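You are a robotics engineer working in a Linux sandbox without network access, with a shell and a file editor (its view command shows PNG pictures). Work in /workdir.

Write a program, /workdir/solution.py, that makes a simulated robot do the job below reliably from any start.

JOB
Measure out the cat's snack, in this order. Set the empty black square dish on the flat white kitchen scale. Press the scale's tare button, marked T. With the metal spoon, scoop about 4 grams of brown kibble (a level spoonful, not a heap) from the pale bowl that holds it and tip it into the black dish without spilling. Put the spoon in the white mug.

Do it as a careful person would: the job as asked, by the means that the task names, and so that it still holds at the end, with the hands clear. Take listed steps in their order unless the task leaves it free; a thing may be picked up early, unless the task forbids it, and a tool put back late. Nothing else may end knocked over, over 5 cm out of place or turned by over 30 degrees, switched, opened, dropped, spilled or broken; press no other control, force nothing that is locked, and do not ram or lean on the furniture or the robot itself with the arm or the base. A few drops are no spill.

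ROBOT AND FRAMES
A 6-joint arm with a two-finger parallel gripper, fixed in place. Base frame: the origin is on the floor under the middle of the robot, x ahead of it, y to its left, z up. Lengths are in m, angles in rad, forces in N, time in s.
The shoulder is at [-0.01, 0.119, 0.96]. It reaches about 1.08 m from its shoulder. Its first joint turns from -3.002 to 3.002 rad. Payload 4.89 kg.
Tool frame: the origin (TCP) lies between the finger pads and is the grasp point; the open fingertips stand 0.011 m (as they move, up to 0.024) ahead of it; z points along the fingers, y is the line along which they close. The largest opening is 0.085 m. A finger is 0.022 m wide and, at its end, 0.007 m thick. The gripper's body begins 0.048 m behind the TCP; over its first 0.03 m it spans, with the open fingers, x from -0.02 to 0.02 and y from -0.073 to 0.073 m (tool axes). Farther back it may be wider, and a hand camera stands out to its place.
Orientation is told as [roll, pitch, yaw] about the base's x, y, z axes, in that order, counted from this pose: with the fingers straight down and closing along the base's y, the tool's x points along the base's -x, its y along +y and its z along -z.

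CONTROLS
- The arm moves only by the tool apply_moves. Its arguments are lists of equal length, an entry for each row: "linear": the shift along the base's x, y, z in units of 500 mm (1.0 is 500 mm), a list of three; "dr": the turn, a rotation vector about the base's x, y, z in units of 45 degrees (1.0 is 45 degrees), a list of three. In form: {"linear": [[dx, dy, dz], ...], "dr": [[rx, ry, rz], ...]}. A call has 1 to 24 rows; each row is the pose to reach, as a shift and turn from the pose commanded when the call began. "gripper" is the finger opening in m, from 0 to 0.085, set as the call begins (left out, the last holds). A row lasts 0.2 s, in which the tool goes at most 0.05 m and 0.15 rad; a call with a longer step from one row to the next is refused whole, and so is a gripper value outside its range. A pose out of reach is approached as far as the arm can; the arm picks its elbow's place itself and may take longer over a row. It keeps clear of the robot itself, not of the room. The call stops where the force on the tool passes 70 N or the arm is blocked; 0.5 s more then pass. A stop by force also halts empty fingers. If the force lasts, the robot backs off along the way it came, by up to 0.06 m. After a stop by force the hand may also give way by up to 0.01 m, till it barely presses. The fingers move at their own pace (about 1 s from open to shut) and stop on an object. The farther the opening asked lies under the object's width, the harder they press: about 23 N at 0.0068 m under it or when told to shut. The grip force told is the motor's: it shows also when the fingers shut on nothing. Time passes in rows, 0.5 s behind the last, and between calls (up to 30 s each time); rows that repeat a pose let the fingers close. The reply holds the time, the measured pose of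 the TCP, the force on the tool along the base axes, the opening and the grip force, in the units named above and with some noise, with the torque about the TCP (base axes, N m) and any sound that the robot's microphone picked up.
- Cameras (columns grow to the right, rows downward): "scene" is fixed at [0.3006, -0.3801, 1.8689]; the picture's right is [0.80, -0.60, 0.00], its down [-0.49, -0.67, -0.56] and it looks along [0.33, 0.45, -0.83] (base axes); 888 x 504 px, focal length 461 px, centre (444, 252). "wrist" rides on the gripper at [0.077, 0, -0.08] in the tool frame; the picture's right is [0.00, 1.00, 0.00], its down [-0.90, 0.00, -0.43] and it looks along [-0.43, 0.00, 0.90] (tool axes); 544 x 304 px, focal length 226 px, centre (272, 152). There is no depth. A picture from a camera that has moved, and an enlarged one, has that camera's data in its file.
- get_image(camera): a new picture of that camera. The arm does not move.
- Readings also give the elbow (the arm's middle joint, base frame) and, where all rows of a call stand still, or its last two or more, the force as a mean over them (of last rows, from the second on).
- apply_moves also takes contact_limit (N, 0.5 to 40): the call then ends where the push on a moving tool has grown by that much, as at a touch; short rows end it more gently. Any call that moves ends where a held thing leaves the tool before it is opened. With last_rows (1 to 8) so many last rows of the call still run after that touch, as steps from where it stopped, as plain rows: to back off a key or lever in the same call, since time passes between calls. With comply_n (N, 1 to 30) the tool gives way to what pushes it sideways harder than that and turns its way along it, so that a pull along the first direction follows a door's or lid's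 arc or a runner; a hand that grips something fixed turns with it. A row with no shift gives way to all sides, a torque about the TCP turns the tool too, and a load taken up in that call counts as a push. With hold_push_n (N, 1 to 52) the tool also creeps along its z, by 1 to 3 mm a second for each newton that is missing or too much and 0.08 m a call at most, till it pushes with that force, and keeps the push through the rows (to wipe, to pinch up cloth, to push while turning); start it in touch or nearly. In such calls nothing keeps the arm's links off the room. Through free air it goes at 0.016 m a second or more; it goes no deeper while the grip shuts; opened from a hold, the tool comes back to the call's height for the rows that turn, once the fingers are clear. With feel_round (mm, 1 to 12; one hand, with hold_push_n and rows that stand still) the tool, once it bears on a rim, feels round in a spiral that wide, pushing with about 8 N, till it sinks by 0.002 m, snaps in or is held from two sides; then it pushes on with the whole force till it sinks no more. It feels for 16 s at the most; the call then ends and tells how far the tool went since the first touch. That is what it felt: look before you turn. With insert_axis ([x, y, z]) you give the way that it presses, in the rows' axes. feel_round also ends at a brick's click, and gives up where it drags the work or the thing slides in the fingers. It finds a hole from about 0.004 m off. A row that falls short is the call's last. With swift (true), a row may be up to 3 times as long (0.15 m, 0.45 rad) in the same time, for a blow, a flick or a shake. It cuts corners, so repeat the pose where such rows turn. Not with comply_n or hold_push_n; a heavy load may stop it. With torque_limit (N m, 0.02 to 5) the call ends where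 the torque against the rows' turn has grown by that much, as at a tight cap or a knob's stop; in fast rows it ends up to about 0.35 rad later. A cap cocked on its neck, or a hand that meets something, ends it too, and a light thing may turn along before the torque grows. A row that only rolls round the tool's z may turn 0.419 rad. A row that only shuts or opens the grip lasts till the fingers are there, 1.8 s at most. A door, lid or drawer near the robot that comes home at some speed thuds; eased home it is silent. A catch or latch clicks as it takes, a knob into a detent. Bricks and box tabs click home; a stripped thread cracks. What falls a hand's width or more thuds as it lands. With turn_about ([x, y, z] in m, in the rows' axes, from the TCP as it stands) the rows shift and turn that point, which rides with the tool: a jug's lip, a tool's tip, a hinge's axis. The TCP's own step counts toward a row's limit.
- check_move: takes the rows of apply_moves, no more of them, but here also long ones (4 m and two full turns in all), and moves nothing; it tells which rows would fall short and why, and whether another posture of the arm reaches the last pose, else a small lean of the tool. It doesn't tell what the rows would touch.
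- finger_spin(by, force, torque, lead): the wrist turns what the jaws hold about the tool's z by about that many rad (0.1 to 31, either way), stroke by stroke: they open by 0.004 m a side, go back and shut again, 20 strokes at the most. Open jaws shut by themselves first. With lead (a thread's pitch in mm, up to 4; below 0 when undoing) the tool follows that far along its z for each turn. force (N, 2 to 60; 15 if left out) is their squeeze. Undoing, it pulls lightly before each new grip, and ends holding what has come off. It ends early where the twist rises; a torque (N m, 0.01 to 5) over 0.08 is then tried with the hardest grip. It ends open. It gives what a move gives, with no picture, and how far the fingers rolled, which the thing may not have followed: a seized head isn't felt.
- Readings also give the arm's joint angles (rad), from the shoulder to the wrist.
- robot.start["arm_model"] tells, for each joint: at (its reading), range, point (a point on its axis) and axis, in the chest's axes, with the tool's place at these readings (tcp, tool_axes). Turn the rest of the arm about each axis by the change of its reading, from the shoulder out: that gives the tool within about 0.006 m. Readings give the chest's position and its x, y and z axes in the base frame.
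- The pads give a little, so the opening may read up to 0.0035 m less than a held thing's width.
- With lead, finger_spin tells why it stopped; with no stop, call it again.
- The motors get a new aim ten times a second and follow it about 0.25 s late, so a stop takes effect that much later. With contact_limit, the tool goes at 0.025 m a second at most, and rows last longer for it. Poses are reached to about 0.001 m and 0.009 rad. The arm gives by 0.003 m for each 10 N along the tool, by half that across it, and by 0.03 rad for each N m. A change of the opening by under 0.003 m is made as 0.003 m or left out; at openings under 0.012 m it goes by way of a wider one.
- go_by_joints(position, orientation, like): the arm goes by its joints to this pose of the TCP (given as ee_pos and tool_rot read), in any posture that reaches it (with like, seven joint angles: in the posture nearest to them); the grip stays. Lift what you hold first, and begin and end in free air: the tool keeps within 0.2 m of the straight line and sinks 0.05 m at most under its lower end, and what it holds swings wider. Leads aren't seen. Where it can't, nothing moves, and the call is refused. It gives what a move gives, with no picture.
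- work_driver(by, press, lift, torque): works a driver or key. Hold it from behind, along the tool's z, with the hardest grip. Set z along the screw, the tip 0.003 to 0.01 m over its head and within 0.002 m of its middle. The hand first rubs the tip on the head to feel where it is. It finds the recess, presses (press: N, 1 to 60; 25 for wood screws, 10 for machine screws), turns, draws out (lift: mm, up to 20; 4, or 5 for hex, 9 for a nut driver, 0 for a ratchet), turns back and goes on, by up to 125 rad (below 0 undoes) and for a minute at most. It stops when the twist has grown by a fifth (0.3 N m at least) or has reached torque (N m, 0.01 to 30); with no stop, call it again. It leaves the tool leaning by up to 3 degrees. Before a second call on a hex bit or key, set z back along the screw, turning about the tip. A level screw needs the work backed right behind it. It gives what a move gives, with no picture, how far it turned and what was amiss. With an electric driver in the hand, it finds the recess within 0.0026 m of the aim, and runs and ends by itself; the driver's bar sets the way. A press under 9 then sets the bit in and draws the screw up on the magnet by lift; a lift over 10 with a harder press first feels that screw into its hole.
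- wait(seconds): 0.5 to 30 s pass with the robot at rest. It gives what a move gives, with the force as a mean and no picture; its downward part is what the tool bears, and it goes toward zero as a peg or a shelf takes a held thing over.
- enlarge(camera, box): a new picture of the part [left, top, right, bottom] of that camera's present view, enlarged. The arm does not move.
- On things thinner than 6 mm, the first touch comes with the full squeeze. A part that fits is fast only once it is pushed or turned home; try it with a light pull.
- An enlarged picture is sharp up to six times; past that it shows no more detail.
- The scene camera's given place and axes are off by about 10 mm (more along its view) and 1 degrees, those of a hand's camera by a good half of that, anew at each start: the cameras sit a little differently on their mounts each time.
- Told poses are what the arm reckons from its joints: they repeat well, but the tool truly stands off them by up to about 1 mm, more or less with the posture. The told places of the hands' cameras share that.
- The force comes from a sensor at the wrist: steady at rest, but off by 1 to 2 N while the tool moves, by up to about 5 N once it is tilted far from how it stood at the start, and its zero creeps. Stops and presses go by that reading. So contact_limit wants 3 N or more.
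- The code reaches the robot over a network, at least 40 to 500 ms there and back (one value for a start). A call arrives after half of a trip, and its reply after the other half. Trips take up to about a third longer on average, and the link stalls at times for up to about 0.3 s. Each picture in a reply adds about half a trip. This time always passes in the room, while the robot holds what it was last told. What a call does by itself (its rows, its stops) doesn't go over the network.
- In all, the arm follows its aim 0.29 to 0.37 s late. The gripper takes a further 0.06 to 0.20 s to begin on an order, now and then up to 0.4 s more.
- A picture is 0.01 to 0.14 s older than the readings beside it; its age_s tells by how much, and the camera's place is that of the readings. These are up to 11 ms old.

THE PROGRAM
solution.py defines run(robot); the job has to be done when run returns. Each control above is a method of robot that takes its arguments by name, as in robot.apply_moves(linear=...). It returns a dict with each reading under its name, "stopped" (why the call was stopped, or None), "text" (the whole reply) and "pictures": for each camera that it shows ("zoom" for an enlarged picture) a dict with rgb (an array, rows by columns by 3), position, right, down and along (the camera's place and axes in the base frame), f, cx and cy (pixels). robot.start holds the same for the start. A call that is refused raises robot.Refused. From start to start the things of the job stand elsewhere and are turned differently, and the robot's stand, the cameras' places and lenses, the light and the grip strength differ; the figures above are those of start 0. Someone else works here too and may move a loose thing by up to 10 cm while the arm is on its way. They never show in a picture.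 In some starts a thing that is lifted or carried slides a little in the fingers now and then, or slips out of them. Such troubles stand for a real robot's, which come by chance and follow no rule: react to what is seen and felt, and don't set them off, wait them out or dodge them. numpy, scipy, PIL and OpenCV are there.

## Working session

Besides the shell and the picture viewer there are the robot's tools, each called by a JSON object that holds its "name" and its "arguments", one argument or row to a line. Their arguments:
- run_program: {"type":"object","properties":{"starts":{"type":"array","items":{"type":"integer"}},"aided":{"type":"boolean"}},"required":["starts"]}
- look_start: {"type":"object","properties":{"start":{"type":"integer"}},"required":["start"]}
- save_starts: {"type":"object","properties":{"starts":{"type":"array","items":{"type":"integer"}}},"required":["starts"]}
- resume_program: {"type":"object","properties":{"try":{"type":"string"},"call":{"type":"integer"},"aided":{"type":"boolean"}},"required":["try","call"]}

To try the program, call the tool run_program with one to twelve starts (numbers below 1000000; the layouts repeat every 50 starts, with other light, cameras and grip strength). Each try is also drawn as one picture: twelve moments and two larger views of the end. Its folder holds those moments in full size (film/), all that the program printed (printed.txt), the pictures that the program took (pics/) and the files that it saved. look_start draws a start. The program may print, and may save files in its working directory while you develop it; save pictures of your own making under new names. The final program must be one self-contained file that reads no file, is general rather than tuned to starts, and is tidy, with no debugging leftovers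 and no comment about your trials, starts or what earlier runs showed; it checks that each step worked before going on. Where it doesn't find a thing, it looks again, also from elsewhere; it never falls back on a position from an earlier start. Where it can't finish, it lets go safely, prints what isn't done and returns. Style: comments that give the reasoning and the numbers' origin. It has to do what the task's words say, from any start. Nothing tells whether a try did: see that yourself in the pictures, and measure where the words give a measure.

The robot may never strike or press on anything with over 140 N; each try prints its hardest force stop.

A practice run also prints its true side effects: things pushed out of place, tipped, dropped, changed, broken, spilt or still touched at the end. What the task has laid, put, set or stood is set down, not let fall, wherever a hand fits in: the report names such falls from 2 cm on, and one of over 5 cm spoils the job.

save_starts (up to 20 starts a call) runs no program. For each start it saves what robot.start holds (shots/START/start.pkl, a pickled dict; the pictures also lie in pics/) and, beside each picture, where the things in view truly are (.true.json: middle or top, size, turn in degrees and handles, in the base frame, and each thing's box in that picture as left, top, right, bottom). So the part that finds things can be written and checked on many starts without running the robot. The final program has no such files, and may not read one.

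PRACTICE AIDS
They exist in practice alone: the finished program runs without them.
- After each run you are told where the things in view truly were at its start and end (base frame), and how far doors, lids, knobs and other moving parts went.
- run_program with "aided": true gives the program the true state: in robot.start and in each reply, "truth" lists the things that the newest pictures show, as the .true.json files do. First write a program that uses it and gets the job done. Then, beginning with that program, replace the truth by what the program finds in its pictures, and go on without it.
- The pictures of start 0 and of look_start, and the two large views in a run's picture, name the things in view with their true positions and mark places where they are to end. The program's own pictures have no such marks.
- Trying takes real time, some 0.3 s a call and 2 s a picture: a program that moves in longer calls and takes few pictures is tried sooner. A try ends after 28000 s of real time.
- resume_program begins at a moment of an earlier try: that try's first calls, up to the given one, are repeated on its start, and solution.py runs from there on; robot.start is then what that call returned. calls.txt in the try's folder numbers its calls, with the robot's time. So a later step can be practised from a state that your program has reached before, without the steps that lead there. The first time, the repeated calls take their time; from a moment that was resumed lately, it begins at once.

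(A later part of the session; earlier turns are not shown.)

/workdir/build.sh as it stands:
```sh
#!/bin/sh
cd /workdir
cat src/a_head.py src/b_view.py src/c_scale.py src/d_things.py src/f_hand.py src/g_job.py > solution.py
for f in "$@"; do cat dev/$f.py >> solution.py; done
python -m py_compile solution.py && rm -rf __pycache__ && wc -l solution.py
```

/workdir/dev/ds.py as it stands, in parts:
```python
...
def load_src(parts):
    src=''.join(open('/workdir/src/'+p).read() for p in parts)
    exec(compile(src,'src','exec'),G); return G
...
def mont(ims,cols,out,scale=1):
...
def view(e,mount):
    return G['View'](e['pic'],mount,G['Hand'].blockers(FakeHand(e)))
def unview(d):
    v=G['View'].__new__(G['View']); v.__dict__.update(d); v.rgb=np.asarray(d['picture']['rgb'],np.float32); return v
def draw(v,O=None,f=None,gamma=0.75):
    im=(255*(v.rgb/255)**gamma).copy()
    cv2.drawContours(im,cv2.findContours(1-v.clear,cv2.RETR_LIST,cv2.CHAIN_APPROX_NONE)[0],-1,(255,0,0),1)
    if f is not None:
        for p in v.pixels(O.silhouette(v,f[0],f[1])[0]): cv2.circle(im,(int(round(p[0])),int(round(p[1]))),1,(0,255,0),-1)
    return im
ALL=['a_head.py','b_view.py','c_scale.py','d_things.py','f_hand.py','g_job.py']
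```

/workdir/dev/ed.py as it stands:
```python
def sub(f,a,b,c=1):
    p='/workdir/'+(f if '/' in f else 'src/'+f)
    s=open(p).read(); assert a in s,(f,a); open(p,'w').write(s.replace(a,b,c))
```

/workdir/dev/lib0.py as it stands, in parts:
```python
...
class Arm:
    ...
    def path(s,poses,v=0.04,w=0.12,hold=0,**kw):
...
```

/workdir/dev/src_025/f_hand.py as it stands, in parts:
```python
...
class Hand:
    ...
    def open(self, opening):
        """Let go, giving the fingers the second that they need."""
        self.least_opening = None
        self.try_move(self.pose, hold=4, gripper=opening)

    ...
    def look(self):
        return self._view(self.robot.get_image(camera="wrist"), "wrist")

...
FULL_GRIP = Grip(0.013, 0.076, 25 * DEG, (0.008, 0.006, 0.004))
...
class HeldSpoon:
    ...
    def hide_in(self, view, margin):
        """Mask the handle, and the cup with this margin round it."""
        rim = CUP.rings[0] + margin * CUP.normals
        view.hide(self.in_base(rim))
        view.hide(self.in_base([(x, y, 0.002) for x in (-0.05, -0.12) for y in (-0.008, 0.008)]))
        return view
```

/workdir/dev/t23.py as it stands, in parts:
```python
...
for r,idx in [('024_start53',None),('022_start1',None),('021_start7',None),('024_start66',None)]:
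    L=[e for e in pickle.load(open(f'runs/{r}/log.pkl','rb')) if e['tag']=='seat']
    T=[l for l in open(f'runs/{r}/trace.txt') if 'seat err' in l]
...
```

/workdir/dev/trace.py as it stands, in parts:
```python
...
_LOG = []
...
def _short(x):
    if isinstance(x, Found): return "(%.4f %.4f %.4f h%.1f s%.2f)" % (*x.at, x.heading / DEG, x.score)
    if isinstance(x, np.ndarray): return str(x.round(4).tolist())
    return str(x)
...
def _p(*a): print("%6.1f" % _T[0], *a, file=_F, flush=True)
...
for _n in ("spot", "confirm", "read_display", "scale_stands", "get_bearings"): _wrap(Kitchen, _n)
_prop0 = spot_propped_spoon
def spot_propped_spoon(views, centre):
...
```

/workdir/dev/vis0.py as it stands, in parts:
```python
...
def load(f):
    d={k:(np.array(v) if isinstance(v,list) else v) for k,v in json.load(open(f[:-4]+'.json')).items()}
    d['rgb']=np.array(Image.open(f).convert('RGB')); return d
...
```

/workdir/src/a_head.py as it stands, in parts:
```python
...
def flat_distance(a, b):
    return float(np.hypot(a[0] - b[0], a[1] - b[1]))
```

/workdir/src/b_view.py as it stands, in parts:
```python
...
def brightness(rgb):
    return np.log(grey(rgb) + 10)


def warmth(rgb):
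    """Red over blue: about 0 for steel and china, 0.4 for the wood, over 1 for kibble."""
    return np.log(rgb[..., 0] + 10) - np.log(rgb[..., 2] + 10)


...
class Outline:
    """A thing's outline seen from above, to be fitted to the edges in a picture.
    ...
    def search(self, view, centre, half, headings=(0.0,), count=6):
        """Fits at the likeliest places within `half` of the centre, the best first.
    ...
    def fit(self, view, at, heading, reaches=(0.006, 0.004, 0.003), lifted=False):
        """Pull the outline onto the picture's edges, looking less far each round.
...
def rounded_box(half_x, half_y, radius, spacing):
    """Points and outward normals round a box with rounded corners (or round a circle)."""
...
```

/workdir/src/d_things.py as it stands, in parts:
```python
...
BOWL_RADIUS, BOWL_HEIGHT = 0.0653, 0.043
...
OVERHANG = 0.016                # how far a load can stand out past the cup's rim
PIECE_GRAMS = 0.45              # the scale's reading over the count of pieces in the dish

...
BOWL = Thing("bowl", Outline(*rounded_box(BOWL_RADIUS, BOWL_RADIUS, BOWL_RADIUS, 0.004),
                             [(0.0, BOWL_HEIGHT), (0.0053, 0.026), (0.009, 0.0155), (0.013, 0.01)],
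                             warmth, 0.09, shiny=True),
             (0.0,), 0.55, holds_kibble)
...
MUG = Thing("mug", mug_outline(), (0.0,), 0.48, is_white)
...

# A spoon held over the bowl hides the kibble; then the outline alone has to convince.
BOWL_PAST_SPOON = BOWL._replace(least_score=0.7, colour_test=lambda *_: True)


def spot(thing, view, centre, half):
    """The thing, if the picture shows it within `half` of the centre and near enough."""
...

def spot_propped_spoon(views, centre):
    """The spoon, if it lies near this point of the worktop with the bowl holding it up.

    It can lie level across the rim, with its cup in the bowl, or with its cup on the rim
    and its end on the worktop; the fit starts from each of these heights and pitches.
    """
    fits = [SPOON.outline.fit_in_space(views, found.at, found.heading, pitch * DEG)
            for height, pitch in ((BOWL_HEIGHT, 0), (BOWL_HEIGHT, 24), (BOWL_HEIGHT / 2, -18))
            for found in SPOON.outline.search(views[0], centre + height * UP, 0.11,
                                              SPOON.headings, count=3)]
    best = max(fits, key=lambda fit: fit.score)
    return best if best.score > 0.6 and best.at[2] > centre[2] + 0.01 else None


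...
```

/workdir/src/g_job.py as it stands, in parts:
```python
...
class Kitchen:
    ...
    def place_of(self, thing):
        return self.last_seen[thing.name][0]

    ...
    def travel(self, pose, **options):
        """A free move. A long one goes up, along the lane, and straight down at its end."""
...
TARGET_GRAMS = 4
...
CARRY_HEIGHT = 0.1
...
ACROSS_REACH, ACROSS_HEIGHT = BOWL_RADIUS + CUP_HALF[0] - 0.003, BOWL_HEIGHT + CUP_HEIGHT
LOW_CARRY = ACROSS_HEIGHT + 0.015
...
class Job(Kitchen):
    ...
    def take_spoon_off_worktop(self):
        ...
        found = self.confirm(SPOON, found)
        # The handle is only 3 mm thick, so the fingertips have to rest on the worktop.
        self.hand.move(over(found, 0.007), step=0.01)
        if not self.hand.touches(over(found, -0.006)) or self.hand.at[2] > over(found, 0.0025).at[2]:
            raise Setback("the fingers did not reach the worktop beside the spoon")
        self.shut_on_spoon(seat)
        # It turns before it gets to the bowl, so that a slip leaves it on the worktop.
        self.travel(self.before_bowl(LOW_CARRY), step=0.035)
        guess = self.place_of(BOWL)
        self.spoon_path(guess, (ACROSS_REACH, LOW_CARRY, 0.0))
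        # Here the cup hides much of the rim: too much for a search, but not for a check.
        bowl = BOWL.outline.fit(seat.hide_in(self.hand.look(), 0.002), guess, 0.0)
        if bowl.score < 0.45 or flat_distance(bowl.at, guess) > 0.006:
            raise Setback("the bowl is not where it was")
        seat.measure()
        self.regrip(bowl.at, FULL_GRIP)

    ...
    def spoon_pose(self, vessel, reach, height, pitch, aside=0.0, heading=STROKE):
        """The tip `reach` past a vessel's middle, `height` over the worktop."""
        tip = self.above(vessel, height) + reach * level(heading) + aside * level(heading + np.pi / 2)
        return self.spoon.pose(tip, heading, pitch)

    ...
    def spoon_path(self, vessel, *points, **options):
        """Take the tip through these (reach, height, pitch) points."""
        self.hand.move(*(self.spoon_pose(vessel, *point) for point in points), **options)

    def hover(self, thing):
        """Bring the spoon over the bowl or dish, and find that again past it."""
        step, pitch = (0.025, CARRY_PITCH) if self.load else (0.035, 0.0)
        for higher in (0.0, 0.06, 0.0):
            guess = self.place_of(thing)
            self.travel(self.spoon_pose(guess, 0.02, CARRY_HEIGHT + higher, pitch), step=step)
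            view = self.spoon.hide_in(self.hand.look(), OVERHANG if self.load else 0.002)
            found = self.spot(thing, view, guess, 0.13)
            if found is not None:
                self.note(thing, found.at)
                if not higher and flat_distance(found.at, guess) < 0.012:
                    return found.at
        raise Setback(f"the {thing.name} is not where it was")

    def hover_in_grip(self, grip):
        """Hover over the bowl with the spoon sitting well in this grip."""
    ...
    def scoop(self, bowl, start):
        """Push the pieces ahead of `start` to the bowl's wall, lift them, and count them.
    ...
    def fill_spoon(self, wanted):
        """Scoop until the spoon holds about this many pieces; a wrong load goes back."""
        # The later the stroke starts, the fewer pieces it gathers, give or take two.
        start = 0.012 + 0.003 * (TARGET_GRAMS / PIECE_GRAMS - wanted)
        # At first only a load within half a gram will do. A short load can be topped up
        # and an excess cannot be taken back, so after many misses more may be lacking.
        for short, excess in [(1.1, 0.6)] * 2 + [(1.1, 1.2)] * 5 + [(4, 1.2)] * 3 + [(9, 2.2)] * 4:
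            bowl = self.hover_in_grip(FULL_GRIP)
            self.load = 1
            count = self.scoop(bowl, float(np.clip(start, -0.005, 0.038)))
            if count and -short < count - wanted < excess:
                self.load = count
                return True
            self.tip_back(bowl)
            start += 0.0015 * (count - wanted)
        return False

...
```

View /workdir/view/a.png

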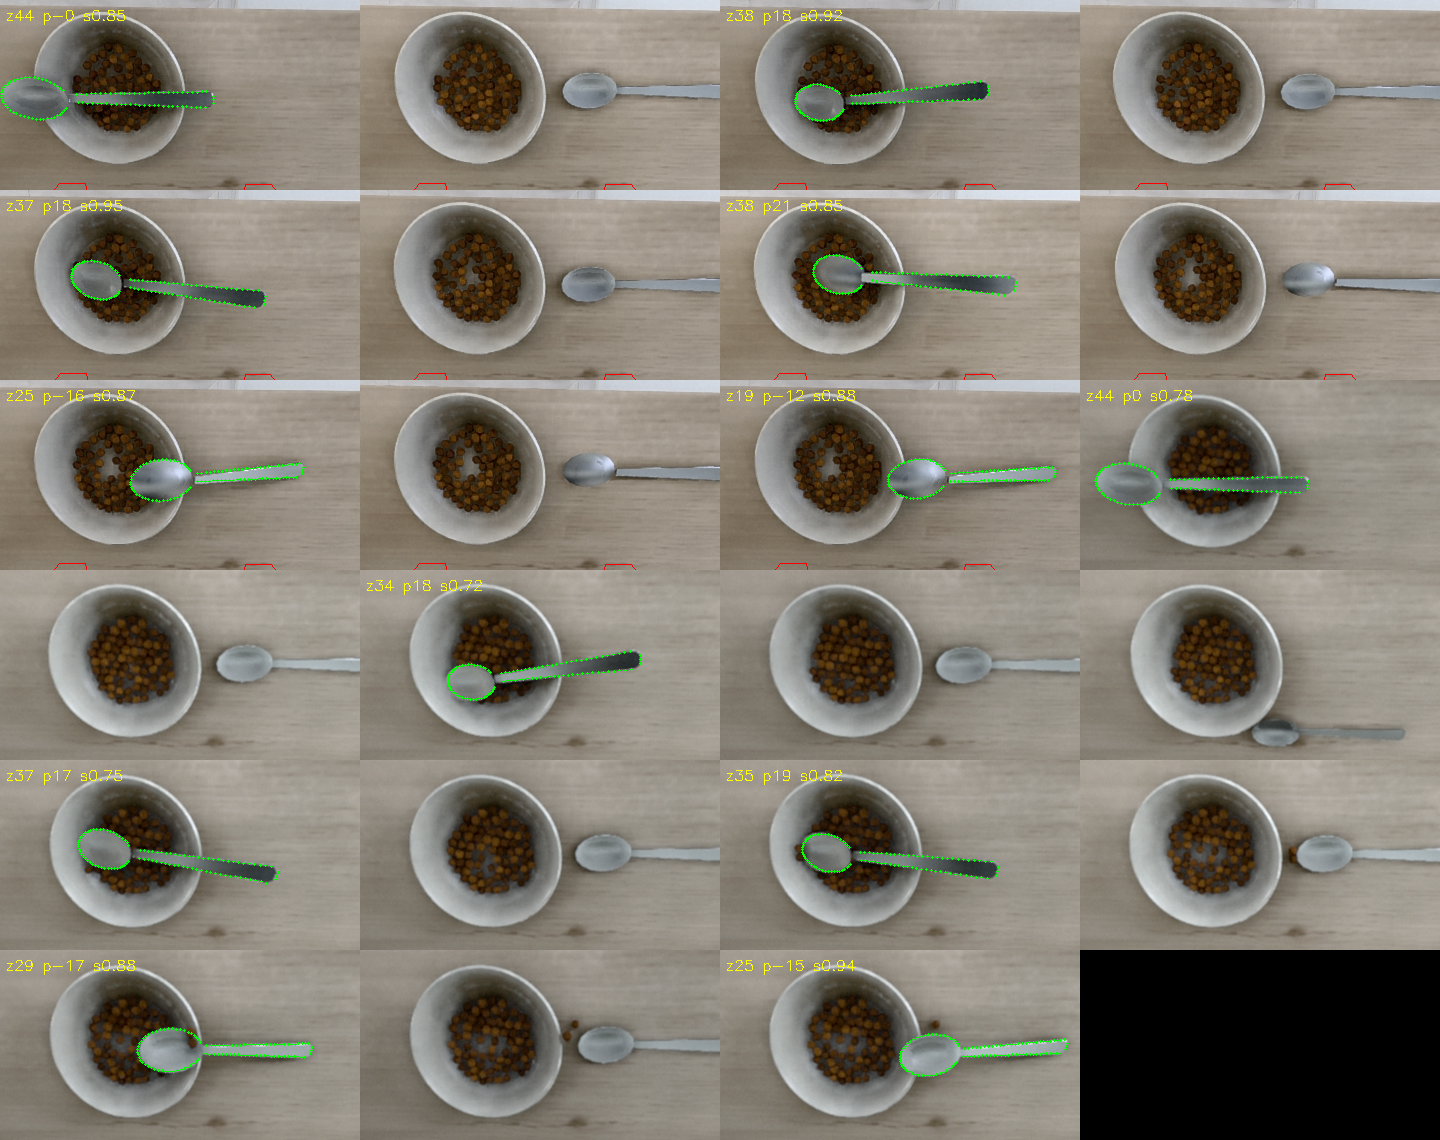

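```bash
cd /workdir && cat > dev/t29.py <<'E'
import sys,pickle; sys.path.insert(0,'dev')
from ds import *
g=load_src(ALL); globals().update(g)
ims=[]
for r in sys.argv[1:]:
    L=pickle.load(open(f'runs/{r}/log.pkl','rb'))
    es=[e for e in L if e['tag']=='count'][-5:]+[e for e in L if e['tag']=='dish'][-1:]
    for e in es:
        v=unview(e['views'][0] if e['tag']=='count' else e['view'])
        im=draw(v,gamma=0.7)[:,120:424].copy()
        cv2.putText(im,r[4:]+' '+str(e.get('n','')),(3,295),0,0.6,(0,255,0),2); ims.append(im)
mont(ims,4,'a',1.1)
E
python dev/t29.py 028_start20 028_start4
```

```text
(no output)
```

View /workdir/view/a.png

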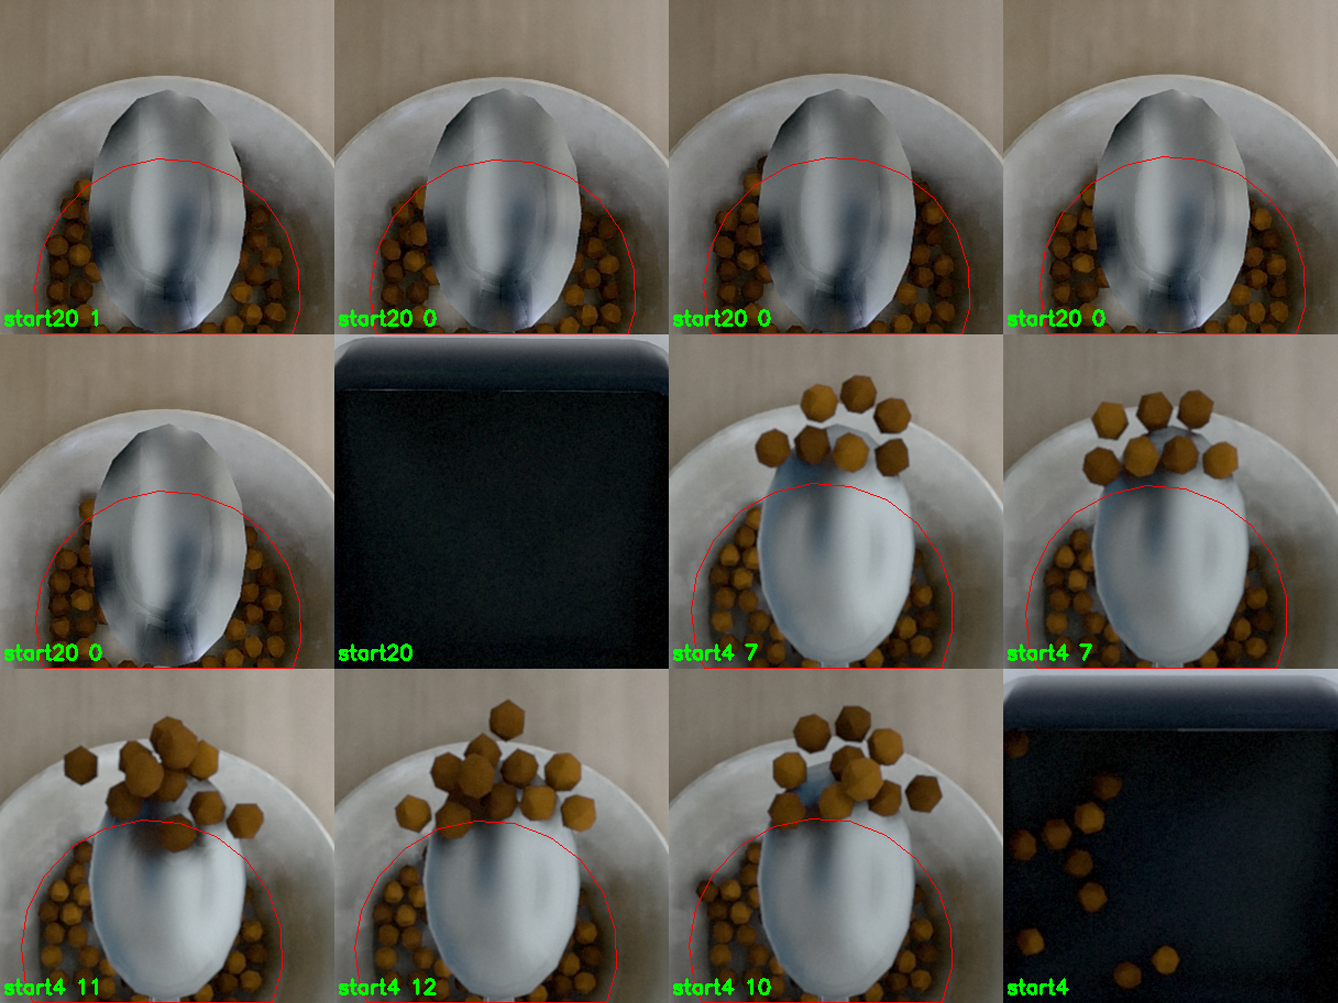

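```bash
cd /workdir && python - <<'E'
import glob,re,numpy as np
rows=[]
for f in sorted(glob.glob('runs/02[2-8]_start*/trace.txt')):
    t=open(f).read()
    s=re.findall(r'scoop (\S+) -> (\d+)',t)
    d=re.findall(r'read_display -> (\S+)',t)
    if s and '028_start20' not in f:
        print(f[5:-10],[(round(float(a)*1e3),int(b)) for a,b in s],d[-1]); rows+=[(float(a)*1e3,int(b),i) for i,(a,b) in enumerate(s)]
r=np.array(rows); print(len(r))
for m in (r[:,2]==0,r[:,2]>0):
    print(np.polyfit(r[m,0],r[m,1],1) if r[m,0].std()>0.1 else '',r[m,0].mean(),r[m,1].mean(),r[m,1].std(),np.bincount(r[m,1].astype(int)))
E
```

```text
022_start1 [(12, 5), (6, 6), (1, 6), (-4, 8)] 4
022_start3 [(12, 8)] 4
022_start7 [(12, 8)] 4
023_start0 [(12, 7), (9, 8)] 4
023_start10 [(12, 7), (9, 11), (12, 6), (8, 11), (11, 8)] 4
023_start11 [(12, 7), (9, 11), (12, 9)] 4
023_start12 [(12, 8)] 4
023_start13 [(12, 8)] 4
023_start14 [(12, 8)] 4
023_start16 [(12, 6), (8, 8)] 4
023_start4 [(12, 10), (14, 10), (15, 9)] 4
023_start8 [(12, 10), (14, 12), (18, 11), (22, 11), (25, 9)] 4
023_start9 [(12, 9)] 4
024_start14 [(12, 4), (5, 8)] 4
024_start15 [(12, 8)] 4
024_start16 [(12, 7), (9, 7), (6, 8)] 4
024_start2 [(12, 8)] 4
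024_start3 [(12, 3), (3, 6), (-1, 9)] 4
024_start53 [(12, 6), (8, 9)] 4
024_start66 [(12, 4), (5, 3), (-4, 6), (-5, 9)] 4
025_start16 [(12, 7), (9, 8)] 4
025_start17 [(12, 8)] 4
025_start19 [(12, 8)] 4
025_start66 [(12, 8)] 4
028_start4 [(12, 7), (9, 7), (6, 11), (10, 12), (14, 10)] 5
56
 12.0 7.16 1.68949696655543 [ 0  0  0  1  2  1  2  6 10  1  2]
[0.12680028 7.54282171] 8.439109777444362 8.612903225806452 2.0895657729937613 [0 0 0 1 0 0 5 2 7 6 2 6 2]
```

```bash
cd /workdir && cat > /tmp/e2.py <<'E'
import sys; sys.path.insert(0,'dev')
from ed import sub
sub('d_things.py','PIECE_GRAMS = 0.45              # the scale\'s reading over the count of pieces in the dish','PIECE_GRAMS = 0.47              # on this scale, 8 or 9 pieces read 4 g and 10 read 5 g')
a=open('src/g_job.py').read()
i=a.index("        start = 0.012 + 0.003"); j=a.index("                self.load = count")
a=a[:i]+'''        start = 0.01 + 0.003 * (TARGET_GRAMS / PIECE_GRAMS - wanted)
        # At first only a load within a third of a gram will do. A short load can be topped
        # up and an excess cannot be taken back, so after many misses more may be lacking.
        for short, excess in [(0.7, 0.7)] * 7 + [(1.7, 1.7)] * 3 + [(9, 1.7)] * 3:
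            bowl = self.hover_in_grip(FULL_GRIP)
            self.load = 1
            count = self.scoop(bowl, float(np.clip(start, -0.005, 0.038)))
            if count and -short < count - wanted < excess:
'''+a[j:]
open('src/g_job.py','w').write(a)
E
python /tmp/e2.py
cat > dev/faker.py <<'E'


# ---- development only: wrong beliefs stand in for moved things, and a short first load
_ONCE = set()
def _first(k):
    if k in _ONCE: return False
    _ONCE.add(k); _p("TEST", k); return True
_sign = [1.0]
def _shift(job, thing, d):
    job.last_seen[thing.name] = [job.place_of(thing) + np.array(d)]
_fs0, _tw0, _pm0, _cd0, _t0 = Job.fill_spoon, Job.take_spoon_off_worktop, Job.put_spoon_in_mug, Job.carry_dish, Job.tare
def _fs1(self, wanted):
    if _first("short load, bowl moved"):
        _shift(self, BOWL, (0.04, -0.08 * _sign[0], 0)); wanted -= 2.5
    return _fs0(self, wanted)
def _tw1(self):
    if _first("bowl moved before crossing"): _shift(self, BOWL, (0.02, 0.05 * _sign[0], 0))
    _tw0(self)
def _pm1(self):
    if _first("mug moved"): _shift(self, MUG, (-0.04, 0.05, 0))
    _pm0(self)
def _cd1(self, dish, bowl):
    _sign[0] = 1.0 if int(self.hand.focal * 10) % 2 else -1.0
    if _first("scale moved"): self.scale = self.scale._replace(at=self.scale.at + (-0.02, 0.04 * _sign[0], 0))
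    _cd0(self, dish, bowl)
def _t1(self):
    if _first("scale moved before tare"): self.scale = self.scale._replace(at=self.scale.at + (0.01, -0.06 * _sign[0], 0))
    _t0(self)
Job.fill_spoon, Job.take_spoon_off_worktop, Job.put_spoon_in_mug, Job.carry_dish, Job.tare = _fs1, _tw1, _pm1, _cd1, _t1
E
./build.sh trace faker
```

```text
1519 solution.py
```

{"name": "run_program", "arguments": {
  "starts": [22,23,24]
}}

```text
start 22: the program ran to its end; ended at 472 s after 286 calls; force stops 0; side effects: none; picture: runs/029_start22/film.png
truly, at the start (base frame, m): feeder dish middle [0.672, -0.054, 0.932], turned -93.0 degrees; kitchen scale pan top [0.718, -0.26, 0.928], turned -90.0 degrees; kitchen scale tare button middle [0.614, -0.315, 0.929], slid to -0.0 (shut 0.0, open 0.002); dessert spoon middle [0.72, 0.303, 0.914], turned -24.0 degrees; cat bowl middle [0.678, 0.094, 0.932], turned 0.0 degrees; mug middle [0.866, 0.324, 0.96], turned -120.0 degrees
truly, at the end (base frame, m): feeder dish middle [0.719, -0.26, 0.95], turned -90.0 degrees; kitchen scale pan top [0.718, -0.26, 0.928], turned -90.0 degrees; kitchen scale tare button middle [0.614, -0.315, 0.929], slid to -0.0 (shut 0.0, open 0.002); dessert spoon middle [0.894, 0.332, 0.992], turned 69.0 degrees; cat bowl middle [0.677, 0.092, 0.932], turned 0.0 degrees; mug middle [0.866, 0.324, 0.96], turned -120.0 degrees; kitchen scale middle [0.7, -0.26, 0.919], turned -90.0 degrees; microwave door middle [0.848, -0.359, 1.046], turned to 0.0 degrees (shut 0.0, open 100.0); frother lid middle [0.835, -0.1, 1.098], turned -110.0 degrees; match box middle [0.92, -0.24, 1.184], turned -10.0 degrees; frothing jug middle [0.843, -0.078, 1.022], turned -110.0 degrees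; milk frother start button middle [0.777, -0.079, 0.941], slid to -0.0 (shut 0.0, open 0.002); chocolate gift box middle [0.71, -0.49, 0.942], turned -94.0 degrees; milk frother middle [0.835, -0.1, 0.939], turned -110.0 degrees; microwave power dial middle [0.82, -0.589, 1.097], turned to 180.0 degrees (shut 0.0, open 180.0); microwave timer dial middle [0.82, -0.589, 1.004], turned to 0.0 degrees (shut 0.0, open 300.0)
truly, parts that move: kitchen scale tare button slides from 0 (shut) to 2 (open) mm: -0 at the start, -0 to 1.5 on the way, -0 at the end; kettle lid turns from 0 (shut) to 82 (open) degrees: -0 at the start, -0 to -0 on the way, -0 at the end; milk frother start button slides from 0 (shut) to 2 (open) mm: -0 at the start, -0 to -0 on the way, -0 at the end; washing machine program dial turns from 0 (shut) to 315 (open) degrees: 0 at the start, 0 to 0 on the way, 0 at the end; microwave door turns from 0 (shut) to 100 (open) degrees: 0 at the start, 0 to 0 on the way, 0 at the end; microwave power dial turns from 0 (shut) to 180 (open) degrees: 180 at the start, 180 to 180 on the way, 180 at the end; microwave turntable turns from 0 (shut) to 90 (open) degrees: 0 at the start, 0 to 0 on the way, 0 at the end; microwave timer dial turns from 0 (shut) to 300 (open) degrees: 0 at the start, 0 to 0 on the way, 0 at the end
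Looking again: the dish is not where it was.
Looking again: the scale is not where it was.
Looking again: the bowl is not where it was.
Looking again: the bowl is not where it was.
Looking again: the mug is not where it was.
Done: the scale shows 4 g, and the spoon is in the mug.
counts [11, 9]

start 23: the program ran to its end; ended at 417 s after 259 calls; force stops 0; side effects: none; picture: runs/029_start23/film.png
truly, at the start (base frame, m): feeder dish middle [0.603, -0.042, 0.932], turned -31.0 degrees; kitchen scale pan top [0.668, -0.26, 0.928], turned -90.0 degrees; kitchen scale tare button middle [0.564, -0.315, 0.929], slid to -0.0 (shut 0.0, open 0.002); dessert spoon middle [0.621, 0.382, 0.914], turned 168.0 degrees; cat bowl middle [0.611, 0.124, 0.932], turned 85.0 degrees; mug middle [0.816, 0.324, 0.96], turned -120.0 degrees; frother lid middle [0.785, -0.1, 1.098], turned -110.0 degrees; kitchen scale middle [0.65, -0.26, 0.919], turned -90.0 degrees; frothing jug middle [0.793, -0.078, 1.022], turned -110.0 degrees; milk frother start button middle [0.727, -0.079, 0.941], slid to -0.0 (shut 0.0, open 0.002); match box middle [0.87, -0.24, 1.184], turned -10.0 degrees
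truly, at the end (base frame, m): feeder dish middle [0.668, -0.259, 0.95], turned 0.0 degrees; kitchen scale pan top [0.668, -0.26, 0.928], turned -90.0 degrees; kitchen scale tare button middle [0.564, -0.315, 0.929], slid to -0.0 (shut 0.0, open 0.002); dessert spoon middle [0.846, 0.336, 0.994], turned 2.0 degrees; cat bowl middle [0.611, 0.123, 0.932], turned 84.0 degrees; mug middle [0.816, 0.324, 0.96], turned -120.0 degrees; kitchen scale middle [0.65, -0.26, 0.919], turned -90.0 degrees; microwave door middle [0.798, -0.359, 1.046], turned to 0.0 degrees (shut 0.0, open 100.0); frother lid middle [0.785, -0.1, 1.098], turned -110.0 degrees; match box middle [0.87, -0.24, 1.184], turned -10.0 degrees; frothing jug middle [0.793, -0.078, 1.022], turned -110.0 degrees; milk frother start button middle [0.727, -0.079, 0.941], slid to -0.0 (shut 0.0, open 0.002); chocolate gift box middle [0.66, -0.49, 0.942], turned -94.0 degrees; milk frother middle [0.785, -0.1, 0.939], turned -110.0 degrees; microwave power dial middle [0.77, -0.588, 1.097], turned to 180.0 degrees (shut 0.0, open 180.0); microwave timer dial middle [0.77, -0.588, 1.004], turned to 0.0 degrees (shut 0.0, open 300.0)
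truly, parts that move: kitchen scale tare button slides from 0 (shut) to 2 (open) mm: -0 at the start, -0 to 1.2 on the way, -0 at the end; milk frother start button slides from 0 (shut) to 2 (open) mm: -0 at the start, -0 to -0 on the way, -0 at the end; kettle lid turns from 0 (shut) to 82 (open) degrees: -0 at the start, -0 to -0 on the way, -0 at the end; washing machine program dial turns from 0 (shut) to 315 (open) degrees: 0 at the start, 0 to 0 on the way, 0 at the end; microwave door turns from 0 (shut) to 100 (open) degrees: 0 at the start, 0 to 0 on the way, 0 at the end; microwave power dial turns from 0 (shut) to 180 (open) degrees: 180 at the start, 180 to 180 on the way, 180 at the end; microwave timer dial turns from 0 (shut) to 300 (open) degrees: 0 at the start, 0 to 0 on the way, 0 at the end; microwave turntable turns from 0 (shut) to 90 (open) degrees: 0 at the start, 0 to 0 on the way, 0 at the end
Looking again: the scale is not where it was.
Looking again: the spoon is not where it was.
Looking again: the bowl is not where it was.
Looking again: the mug is not where it was.
Done: the scale shows 4 g, and the spoon is in the mug.
counts [9]

start 24: the program ran to its end; ended at 465 s after 290 calls; force stops 0; side effects: none; picture: runs/029_start24/film.png
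truly, at the start (base frame, m): feeder dish middle [0.58, -0.057, 0.932], turned -16.0 degrees; kitchen scale pan top [0.668, -0.26, 0.928], turned -90.0 degrees; kitchen scale tare button middle [0.564, -0.315, 0.929], slid to -0.0 (shut 0.0, open 0.002); dessert spoon middle [0.599, 0.278, 0.914], turned -126.0 degrees; cat bowl middle [0.62, 0.12, 0.932], turned -90.0 degrees; mug middle [0.816, 0.324, 0.96], turned -120.0 degrees
truly, at the end (base frame, m): feeder dish middle [0.668, -0.26, 0.95], turned 0.0 degrees; kitchen scale pan top [0.668, -0.26, 0.928], turned -90.0 degrees; kitchen scale tare button middle [0.564, -0.315, 0.929], slid to -0.0 (shut 0.0, open 0.002); dessert spoon middle [0.846, 0.336, 0.995], turned -2.0 degrees; cat bowl middle [0.621, 0.119, 0.932], turned -88.0 degrees; mug middle [0.816, 0.324, 0.96], turned -120.0 degrees; kitchen scale middle [0.65, -0.26, 0.919], turned -90.0 degrees; microwave door middle [0.798, -0.359, 1.046], turned to 0.0 degrees (shut 0.0, open 100.0); frother lid middle [0.785, -0.1, 1.098], turned -110.0 degrees; match box middle [0.87, -0.24, 1.184], turned -10.0 degrees; frothing jug middle [0.793, -0.078, 1.022], turned -110.0 degrees; milk frother start button middle [0.727, -0.079, 0.941], slid to -0.0 (shut 0.0, open 0.002); chocolate gift box middle [0.66, -0.49, 0.942], turned -94.0 degrees; milk frother middle [0.785, -0.1, 0.939], turned -110.0 degrees; microwave power dial middle [0.77, -0.589, 1.097], turned to 180.0 degrees (shut 0.0, open 180.0); microwave timer dial middle [0.77, -0.589, 1.004], turned to 0.0 degrees (shut 0.0, open 300.0)
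truly, parts that move: kitchen scale tare button slides from 0 (shut) to 2 (open) mm: -0 at the start, -0 to 1.5 on the way, -0 at the end; kettle lid turns from 0 (shut) to 82 (open) degrees: -0 at the start, -0 to -0 on the way, -0 at the end; milk frother start button slides from 0 (shut) to 2 (open) mm: -0 at the start, -0 to -0 on the way, -0 at the end; microwave door turns from 0 (shut) to 100 (open) degrees: 0 at the start, 0 to 0 on the way, 0 at the end; microwave power dial turns from 0 (shut) to 180 (open) degrees: 180 at the start, 180 to 180 on the way, 180 at the end; microwave timer dial turns from 0 (shut) to 300 (open) degrees: 0 at the start, 0 to 0 on the way, 0 at the end; microwave turntable turns from 0 (shut) to 90 (open) degrees: 0 at the start, 0 to 0 on the way, 0 at the end; kettle switch turns from 0 (shut) to 14 (open) degrees: 0 at the start, 0 to 0 on the way, 0 at the end
Looking again: the scale is not where it was.
Looking again: the bowl is not where it was.
Looking again: the bowl is not where it was.
Looking again: the mug is not where it was.
Done: the scale shows 4 g, and the spoon is in the mug.
counts [7, 8]
```

```bash
cd /workdir; for s in 22 23 24; do echo == $s; grep -E -A7 "TEST (short|scale moved$)" runs/029_start$s/trace.txt | cut -c1-120; grep "spot bowl 0.13\|spot mug" runs/029_start$s/trace.txt | sed 's/.*spot \(\w*\).* s\(.*\))/\1 \2/' | tr '\n' ' '; echo; done; cat > dev/t30.py <<'E'
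import sys; sys.path.insert(0,'dev')
from ds import *
g=load_src(ALL); globals().update(g)
ims=[]
for r in sys.argv[1:]:
    L=pickle.load(open(r+'/log.pkl','rb'))
    t=[e['found'][0] for e in L if e['tag']=='spot' and e['thing']=='bowl' and e['found']][0]
    for e in [e for e in L if e['tag']=='spot' and e['thing']=='bowl' and e['half']==0.13][:3]:
        v=unview(e['view']); gs=np.array([*e['guess'][:2],t[2]])
        fits=BOWL.outline.search(v,gs,0.13); f=BOWL.outline.fit(v,t,0.0)
        print(r,[ (np.round(1e3*(x.at-t)[:2]).tolist(),round(float(x.score),2)) for x in fits[:3]],round(f.score,2))
        ims.append(draw(v,BOWL.outline,f))
mont(ims,3,'a',0.9)
E
python dev/t30.py runs/029_start2*
```

```text
== 22
  60.4 TEST scale moved
  64.5 scale_stands -> False
  68.2    stop: stopped in row 9: touchs [ 0.6695 -0.2605  0.9663] [0.3 0.  0.5]
  75.6 scale_stands -> True
  77.6 spot dish 0.15 -> (0.7179 -0.2605 0.9284 h0.1 s0.99)
  78.9 spot dish 0.04 -> (0.7182 -0.2603 0.9284 h0.0 s1.00)
  78.9 TEST scale moved before tare
  83.9 scale_stands -> False
--
 218.8 TEST short load, bowl moved
 220.0 spot bowl 0.13 -> None
 221.2 spot bowl 0.13 -> None
 222.5 spot bowl 0.13 -> None
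 228.2    stop: stopped in row 11: touch [0.7157 0.1792 0.9638] [ 2.3  0.2 -1. ]
 231.7 free_hand -> None
 236.8 spot dish 0.15 -> (0.7178 -0.2601 0.9284 h-0.3 s1.00)
 240.0 spot bowl 0.15 -> (0.6765 0.0926 0.9104 h-0.0 s0.89)
mug 0.80 mug 0.82  220.0 spot bowl 0.13 -> None  221.2 spot bowl 0.13 -> None  222.5 spot bowl 0.13 -> None mug 0.86 bowl 0.92 bowl 0.90 bowl 0.90 bowl 0.88 bowl 0.91  345.4 spot mug 0.02 -> None mug 0.78 mug 0.80 bowl 0.92 bowl 0.91 mug 0.69 
== 23
  46.0 TEST scale moved
  50.9 scale_stands -> False
  54.6    stop: stopped in row 9: touchs [ 0.6195 -0.2602  0.9664] [ 0.3  0.2 -0.6]
  61.8 scale_stands -> True
  63.7 spot dish 0.15 -> (0.6679 -0.2587 0.9285 h0.4 s0.98)
  65.0 spot dish 0.04 -> (0.6669 -0.2589 0.9285 h0.1 s1.00)
  65.0 TEST scale moved before tare
  69.9 scale_stands -> False
--
 180.2 TEST short load, bowl moved
 181.3 spot bowl 0.13 -> None
 182.5 spot bowl 0.13 -> None
 183.7 spot bowl 0.13 -> None
 189.0    stop: stopped in row 12: touch [0.6499 0.2098 0.9631] [-0.3  0.7 -1.2]
 192.3 free_hand -> None
 196.8 spot dish 0.15 -> (0.6665 -0.2590 0.9285 h0.1 s1.00)
 200.1 spot bowl 0.15 -> (0.6099 0.1241 0.9105 h0.0 s0.88)
mug 0.75 mug 0.78  181.3 spot bowl 0.13 -> None  182.5 spot bowl 0.13 -> None  183.7 spot bowl 0.13 -> None mug 0.78 bowl 0.98 bowl 0.97 bowl 0.98 bowl 0.99  289.3 spot mug 0.02 -> None mug 0.74 mug 0.79 bowl 0.97 bowl 0.99 mug 0.67 
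== 24
  43.0 TEST scale moved
  47.4 scale_stands -> False
  50.7    stop: stopped in row 9: touchs [ 0.5987 -0.2188  0.9652] [ 0.2 -0.5  0.2]
  58.2 scale_stands -> False
  60.2 spot dish 0.15 -> (0.6462 -0.2176 0.9277 h0.4 s1.00)
  63.7 spot bowl 0.15 -> (0.6184 0.1206 0.9097 h0.0 s0.96)
  68.1 confirm dish -> (0.6476 -0.2183 0.9277 h0.4 s1.00)
  73.2 shut_on 0.0012 0.008 -> True
--
 217.9 TEST short load, bowl moved
 219.1 spot bowl 0.13 -> None
 220.3 spot bowl 0.13 -> None
 221.5 spot bowl 0.13 -> None
 227.0    stop: stopped in row 11: touch [0.6578 0.2065 0.9642] [-2.7  0.6  1.2]
 230.0 free_hand -> None
 234.5 spot dish 0.15 -> (0.6666 -0.2589 0.9277 h-0.1 s1.00)
 237.7 spot bowl 0.15 -> (0.6207 0.1205 0.9097 h-0.0 s0.88)
mug 0.71 mug 0.74  219.1 spot bowl 0.13 -> None  220.3 spot bowl 0.13 -> None  221.5 spot bowl 0.13 -> None mug 0.70 bowl 0.86 bowl 0.85 bowl 0.90 bowl 0.86 bowl 0.84  342.0 spot mug 0.02 -> None mug 0.65 mug 0.73 bowl 0.89 bowl 0.84 mug 0.60 
runs/029_start22 [([1.0, -0.0], 0.52), ([153.0, -199.0], 0.42), ([169.0, -103.0], 0.25)] 0.52
runs/029_start22 [([161.0, -202.0], 0.5), ([0.0, -0.0], 0.37), ([172.0, -106.0], 0.33)] 0.37
runs/029_start22 [([2.0, -1.0], 0.5), ([165.0, -205.0], 0.47), ([167.0, -101.0], 0.27)] 0.5
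runs/029_start23 [([-56.0, -90.0], 0.3), ([172.0, -83.0], 0.28), ([127.0, -79.0], 0.26)] 0.53
runs/029_start23 [([0.0, -1.0], 0.43), ([-86.0, -55.0], 0.35), ([171.0, -141.0], 0.29)] 0.53
runs/029_start23 [([-56.0, -90.0], 0.3), ([130.0, -82.0], 0.24), ([155.0, -62.0], 0.23)] 0.53
runs/029_start24 [([132.0, -93.0], 0.14), ([114.0, -75.0], 0.0), ([168.0, -132.0], 0.0)] 0.5
runs/029_start24 [([3.0, -2.0], 0.43), ([-90.0, -46.0], 0.27), ([133.0, -84.0], 0.27)] 0.43
runs/029_start24 [([114.0, -77.0], 0.18), ([139.0, -74.0], 0.17), ([129.0, -92.0], 0.0)] 0.47
```

View /workdir/view/a.png

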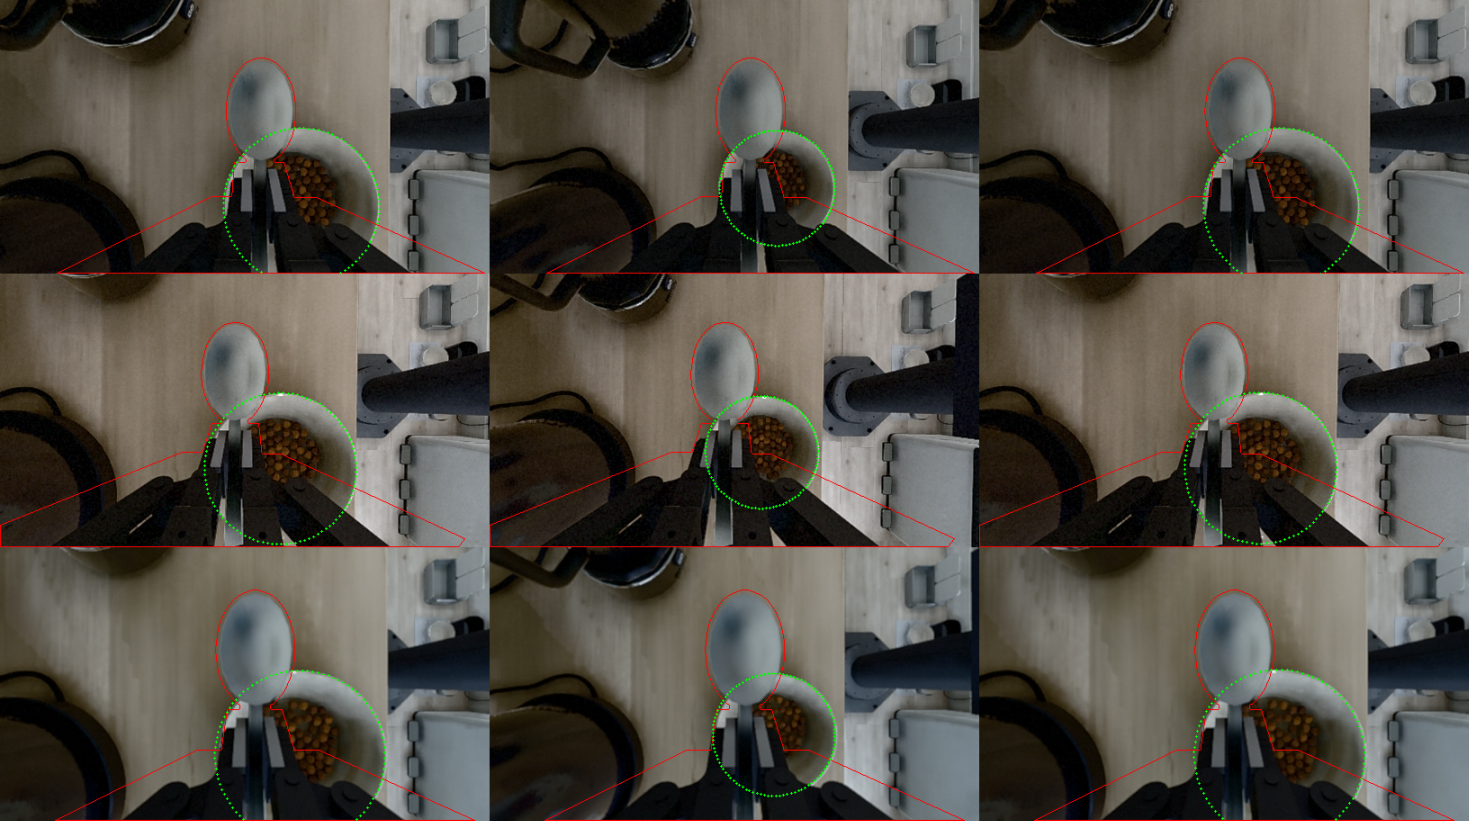

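```bash
cd /workdir && cat > dev/t31.py <<'E'
import sys; sys.path.insert(0,'dev')
from ds import *
from multiprocessing import Pool
g=load_src(ALL); globals().update(g)
R=[(0.0, BOWL_HEIGHT), (0.0053, 0.026), (0.009, 0.0155), (0.013, 0.01)]
box=rounded_box(BOWL_RADIUS, BOWL_RADIUS, BOWL_RADIUS, 0.004)
def mk(k,step): return Outline(*box,R,lambda c:warmth(c)-k*brightness(c),step,shiny=True)
O={'A':Outline(*box,R,lambda c:warmth(c)-brightness(c),0.12),'B':mk(0,0.09),'E':mk(0.12,0.08),'D':mk(0.25,0.07),'F':mk(0.35,0.06)}
def work(r):
    try: L=pickle.load(open(r+'/log.pkl','rb'))
    except Exception as e: return []
    E=[e for e in L if e['tag']=='spot' and e['thing']=='bowl']
    T=[e['found'][0] for e in E if e['found'] and e['half']==0.15]
    if not T: return []
    t=np.median(T,0); out=[]; n={}
    for e in E:
        v=unview(e['view'])
        if flat_distance(e['guess'],t)>0.004: continue
        kind='locate' if e['half']==0.15 else 'across' if v.origin[1]<t[1]-0.06 else 'hover'
        if kind=='across' and v.origin[2]>1.1: continue
        n[kind]=n.get(kind,0)+1
        if n[kind]>2: continue
        row=[r[5:],kind]
        for k,o in O.items():
            f=o.fit(v,t,0.0)
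            bad=max(x.score for d in ((0.02,0,0),(0,0.02,0),(0,-0.02,0),(0,0.035,0),(-0.04,0.04,0)) for x in [o.fit(v,t+d,0.0)] if flat_distance(x.at,t+d)<0.006 or True)
            row.append((f.score,bad,1e3*flat_distance(f.at,t)))
        out.append(row)
    return out
if __name__=='__main__':
    rows=sum(Pool(2).map(work,sorted(glob.glob('runs/02[2-9]_start*'))),[])
    for kind in ('locate','hover','across'):
        rr=[r for r in rows if r[1]==kind]
        for i,k in enumerate(O):
            a=np.array([r[2+i] for r in rr])
            print(kind,k,len(rr),'fit',np.sort(a[:,0])[:8].round(2),'false',np.sort(a[:,1])[-3:].round(2),'err',np.sort(a[:,2])[-3:].round(1))
E
OMP_NUM_THREADS=1 python dev/t31.py
```

```text
locate A 66 fit [0.77 0.78 0.78 0.79 0.79 0.81 0.82 0.83] false [1. 1. 1.] err [0.3 0.4 0.4]
locate B 66 fit [0.83 0.84 0.85 0.85 0.86 0.86 0.86 0.88] false [1. 1. 1.] err [0.4 0.4 0.5]
locate E 66 fit [0.84 0.86 0.86 0.86 0.86 0.86 0.88 0.89] false [1. 1. 1.] err [0.4 0.4 0.5]
locate D 66 fit [0.84 0.85 0.85 0.86 0.86 0.86 0.87 0.88] false [1. 1. 1.] err [0.4 0.4 0.4]
locate F 66 fit [0.81 0.82 0.83 0.83 0.84 0.84 0.85 0.85] false [1. 1. 1.] err [0.4 0.4 0.4]
hover A 58 fit [0.63 0.72 0.78 0.81 0.82 0.82 0.82 0.86] false [1. 1. 1.] err [1.4 1.6 1.6]
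hover B 58 fit [0.57 0.65 0.7  0.73 0.75 0.76 0.77 0.77] false [1. 1. 1.] err [1.4 1.6 1.6]
hover E 58 fit [0.65 0.75 0.81 0.82 0.82 0.82 0.83 0.84] false [1. 1. 1.] err [1.4 1.6 1.6]
hover D 58 fit [0.63 0.73 0.81 0.82 0.82 0.82 0.86 0.86] false [1. 1. 1.] err [1.4 1.6 1.7]
hover F 58 fit [0.63 0.73 0.8  0.81 0.82 0.83 0.86 0.86] false [1. 1. 1.] err [1.4 1.6 1.7]
across A 10 fit [0.   0.   0.48 0.52 0.55 0.55 0.7  0.75] false [0. 0. 0.] err [0.7 2.2 2.4]
across B 10 fit [0.62 0.63 0.63 0.65 0.65 0.67 0.67 0.68] false [0. 0. 0.] err [1.6 1.7 1.9]
across E 10 fit [0.63 0.65 0.65 0.65 0.67 0.68 0.72 0.72] false [0. 0. 0.] err [1.5 1.7 1.7]
across D 10 fit [0.52 0.58 0.63 0.63 0.65 0.7  0.72 0.72] false [0. 0. 0.] err [1.5 1.7 1.8]
across F 10 fit [0.47 0.48 0.55 0.55 0.57 0.57 0.65 0.7 ] false [0.   0.   0.78] err [1.3 2.1 2.3]
```

```bash
cd /workdir && cat > /tmp/e3.py <<'E'
import sys; sys.path.insert(0,'dev')
from ed import sub
sub('d_things.py','''                             warmth, 0.09, shiny=True),''','''                             lambda rgb: warmth(rgb) - brightness(rgb) / 8, 0.08, shiny=True),''')
sub('d_things.py','''
# A spoon held over the bowl hides the kibble; then the outline alone has to convince.
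BOWL_PAST_SPOON = BOWL._replace(least_score=0.7, colour_test=lambda *_: True)
''','')
sub('d_things.py','''def spot_propped_spoon(''','''def bowl_in_place(view, at):
    """The bowl, if it still stands there.

    A spoon held over it hides the kibble and up to half of the rim. That is too little
    for a search, but enough to check a known place.
    """
    found = BOWL.outline.fit(view, at, 0.0)
    return found if found.score > 0.45 and flat_distance(found.at, at) < 0.006 else None


def spot_propped_spoon(''')
sub('g_job.py','''        guess = self.place_of(BOWL)
        self.spoon_path(guess, (ACROSS_REACH, LOW_CARRY, 0.0))
        # Here the cup hides much of the rim: too much for a search, but not for a check.
        bowl = BOWL.outline.fit(seat.hide_in(self.hand.look(), 0.002), guess, 0.0)
        if bowl.score < 0.45 or flat_distance(bowl.at, guess) > 0.006:
''','''        self.spoon_path(self.place_of(BOWL), (ACROSS_REACH, LOW_CARRY, 0.0))
        bowl = bowl_in_place(seat.hide_in(self.hand.look(), 0.002), self.place_of(BOWL))
        if bowl is None:
''')
sub('g_job.py','BOWL_PAST_SPOON','BOWL',9)
sub('g_job.py','''        for higher in (0.0, 0.06, 0.0):
            guess = self.place_of(thing)
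            self.travel(self.spoon_pose(guess, 0.02, CARRY_HEIGHT + higher, pitch), step=step)''','''        # If it has been moved, it may be under the hand or past the picture's edge.
        for ahead, higher in ((0.0, 0.0), (-0.06, 0.05), (0.0, 0.0), (0.06, 0.05), (0.0, 0.0)):
            guess = self.place_of(thing)
            self.travel(self.spoon_pose(guess, 0.02 + ahead, CARRY_HEIGHT + higher, pitch), step=step)''')
sub('g_job.py','''            found = self.spot(thing, view, guess, 0.13)''','''            found = (thing is BOWL and bowl_in_place(view, guess)) or self.spot(thing, view, guess, 0.13)''')
sub('dev/trace.py','''_prop0 =''','''_bip0 = bowl_in_place
def bowl_in_place(view, at):
    r = _bip0(view, at); _p("bowl in place", _short(r))
    if r is None or r.score < 0.62: _LOG.append(dict(tag="bip", view=dict(view.__dict__, rgb=None), at=at))
    return r
_prop0 =''')
E
python /tmp/e3.py
cat > dev/faker2.py <<'E'


# ---- development only: a wrong belief stands in for a moved bowl; the first load is short
_fs0 = Job.fill_spoon
_K = [0]
def _fs1(self, wanted):
    _K[0] += 1
    k = int(self.hand.focal * 10)
    if _K[0] == 1:
        d = (0.03, 0.08 * (1 if k % 2 else -1), 0); _p("TEST", d)
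        self.last_seen["bowl"] = [self.place_of(BOWL) + np.array(d)]
    if not self.served: wanted -= 2 + k // 2 % 2
    return _fs0(self, wanted)
Job.fill_spoon = _fs1
E
./build.sh trace faker2
```

```text
1515 solution.py
```

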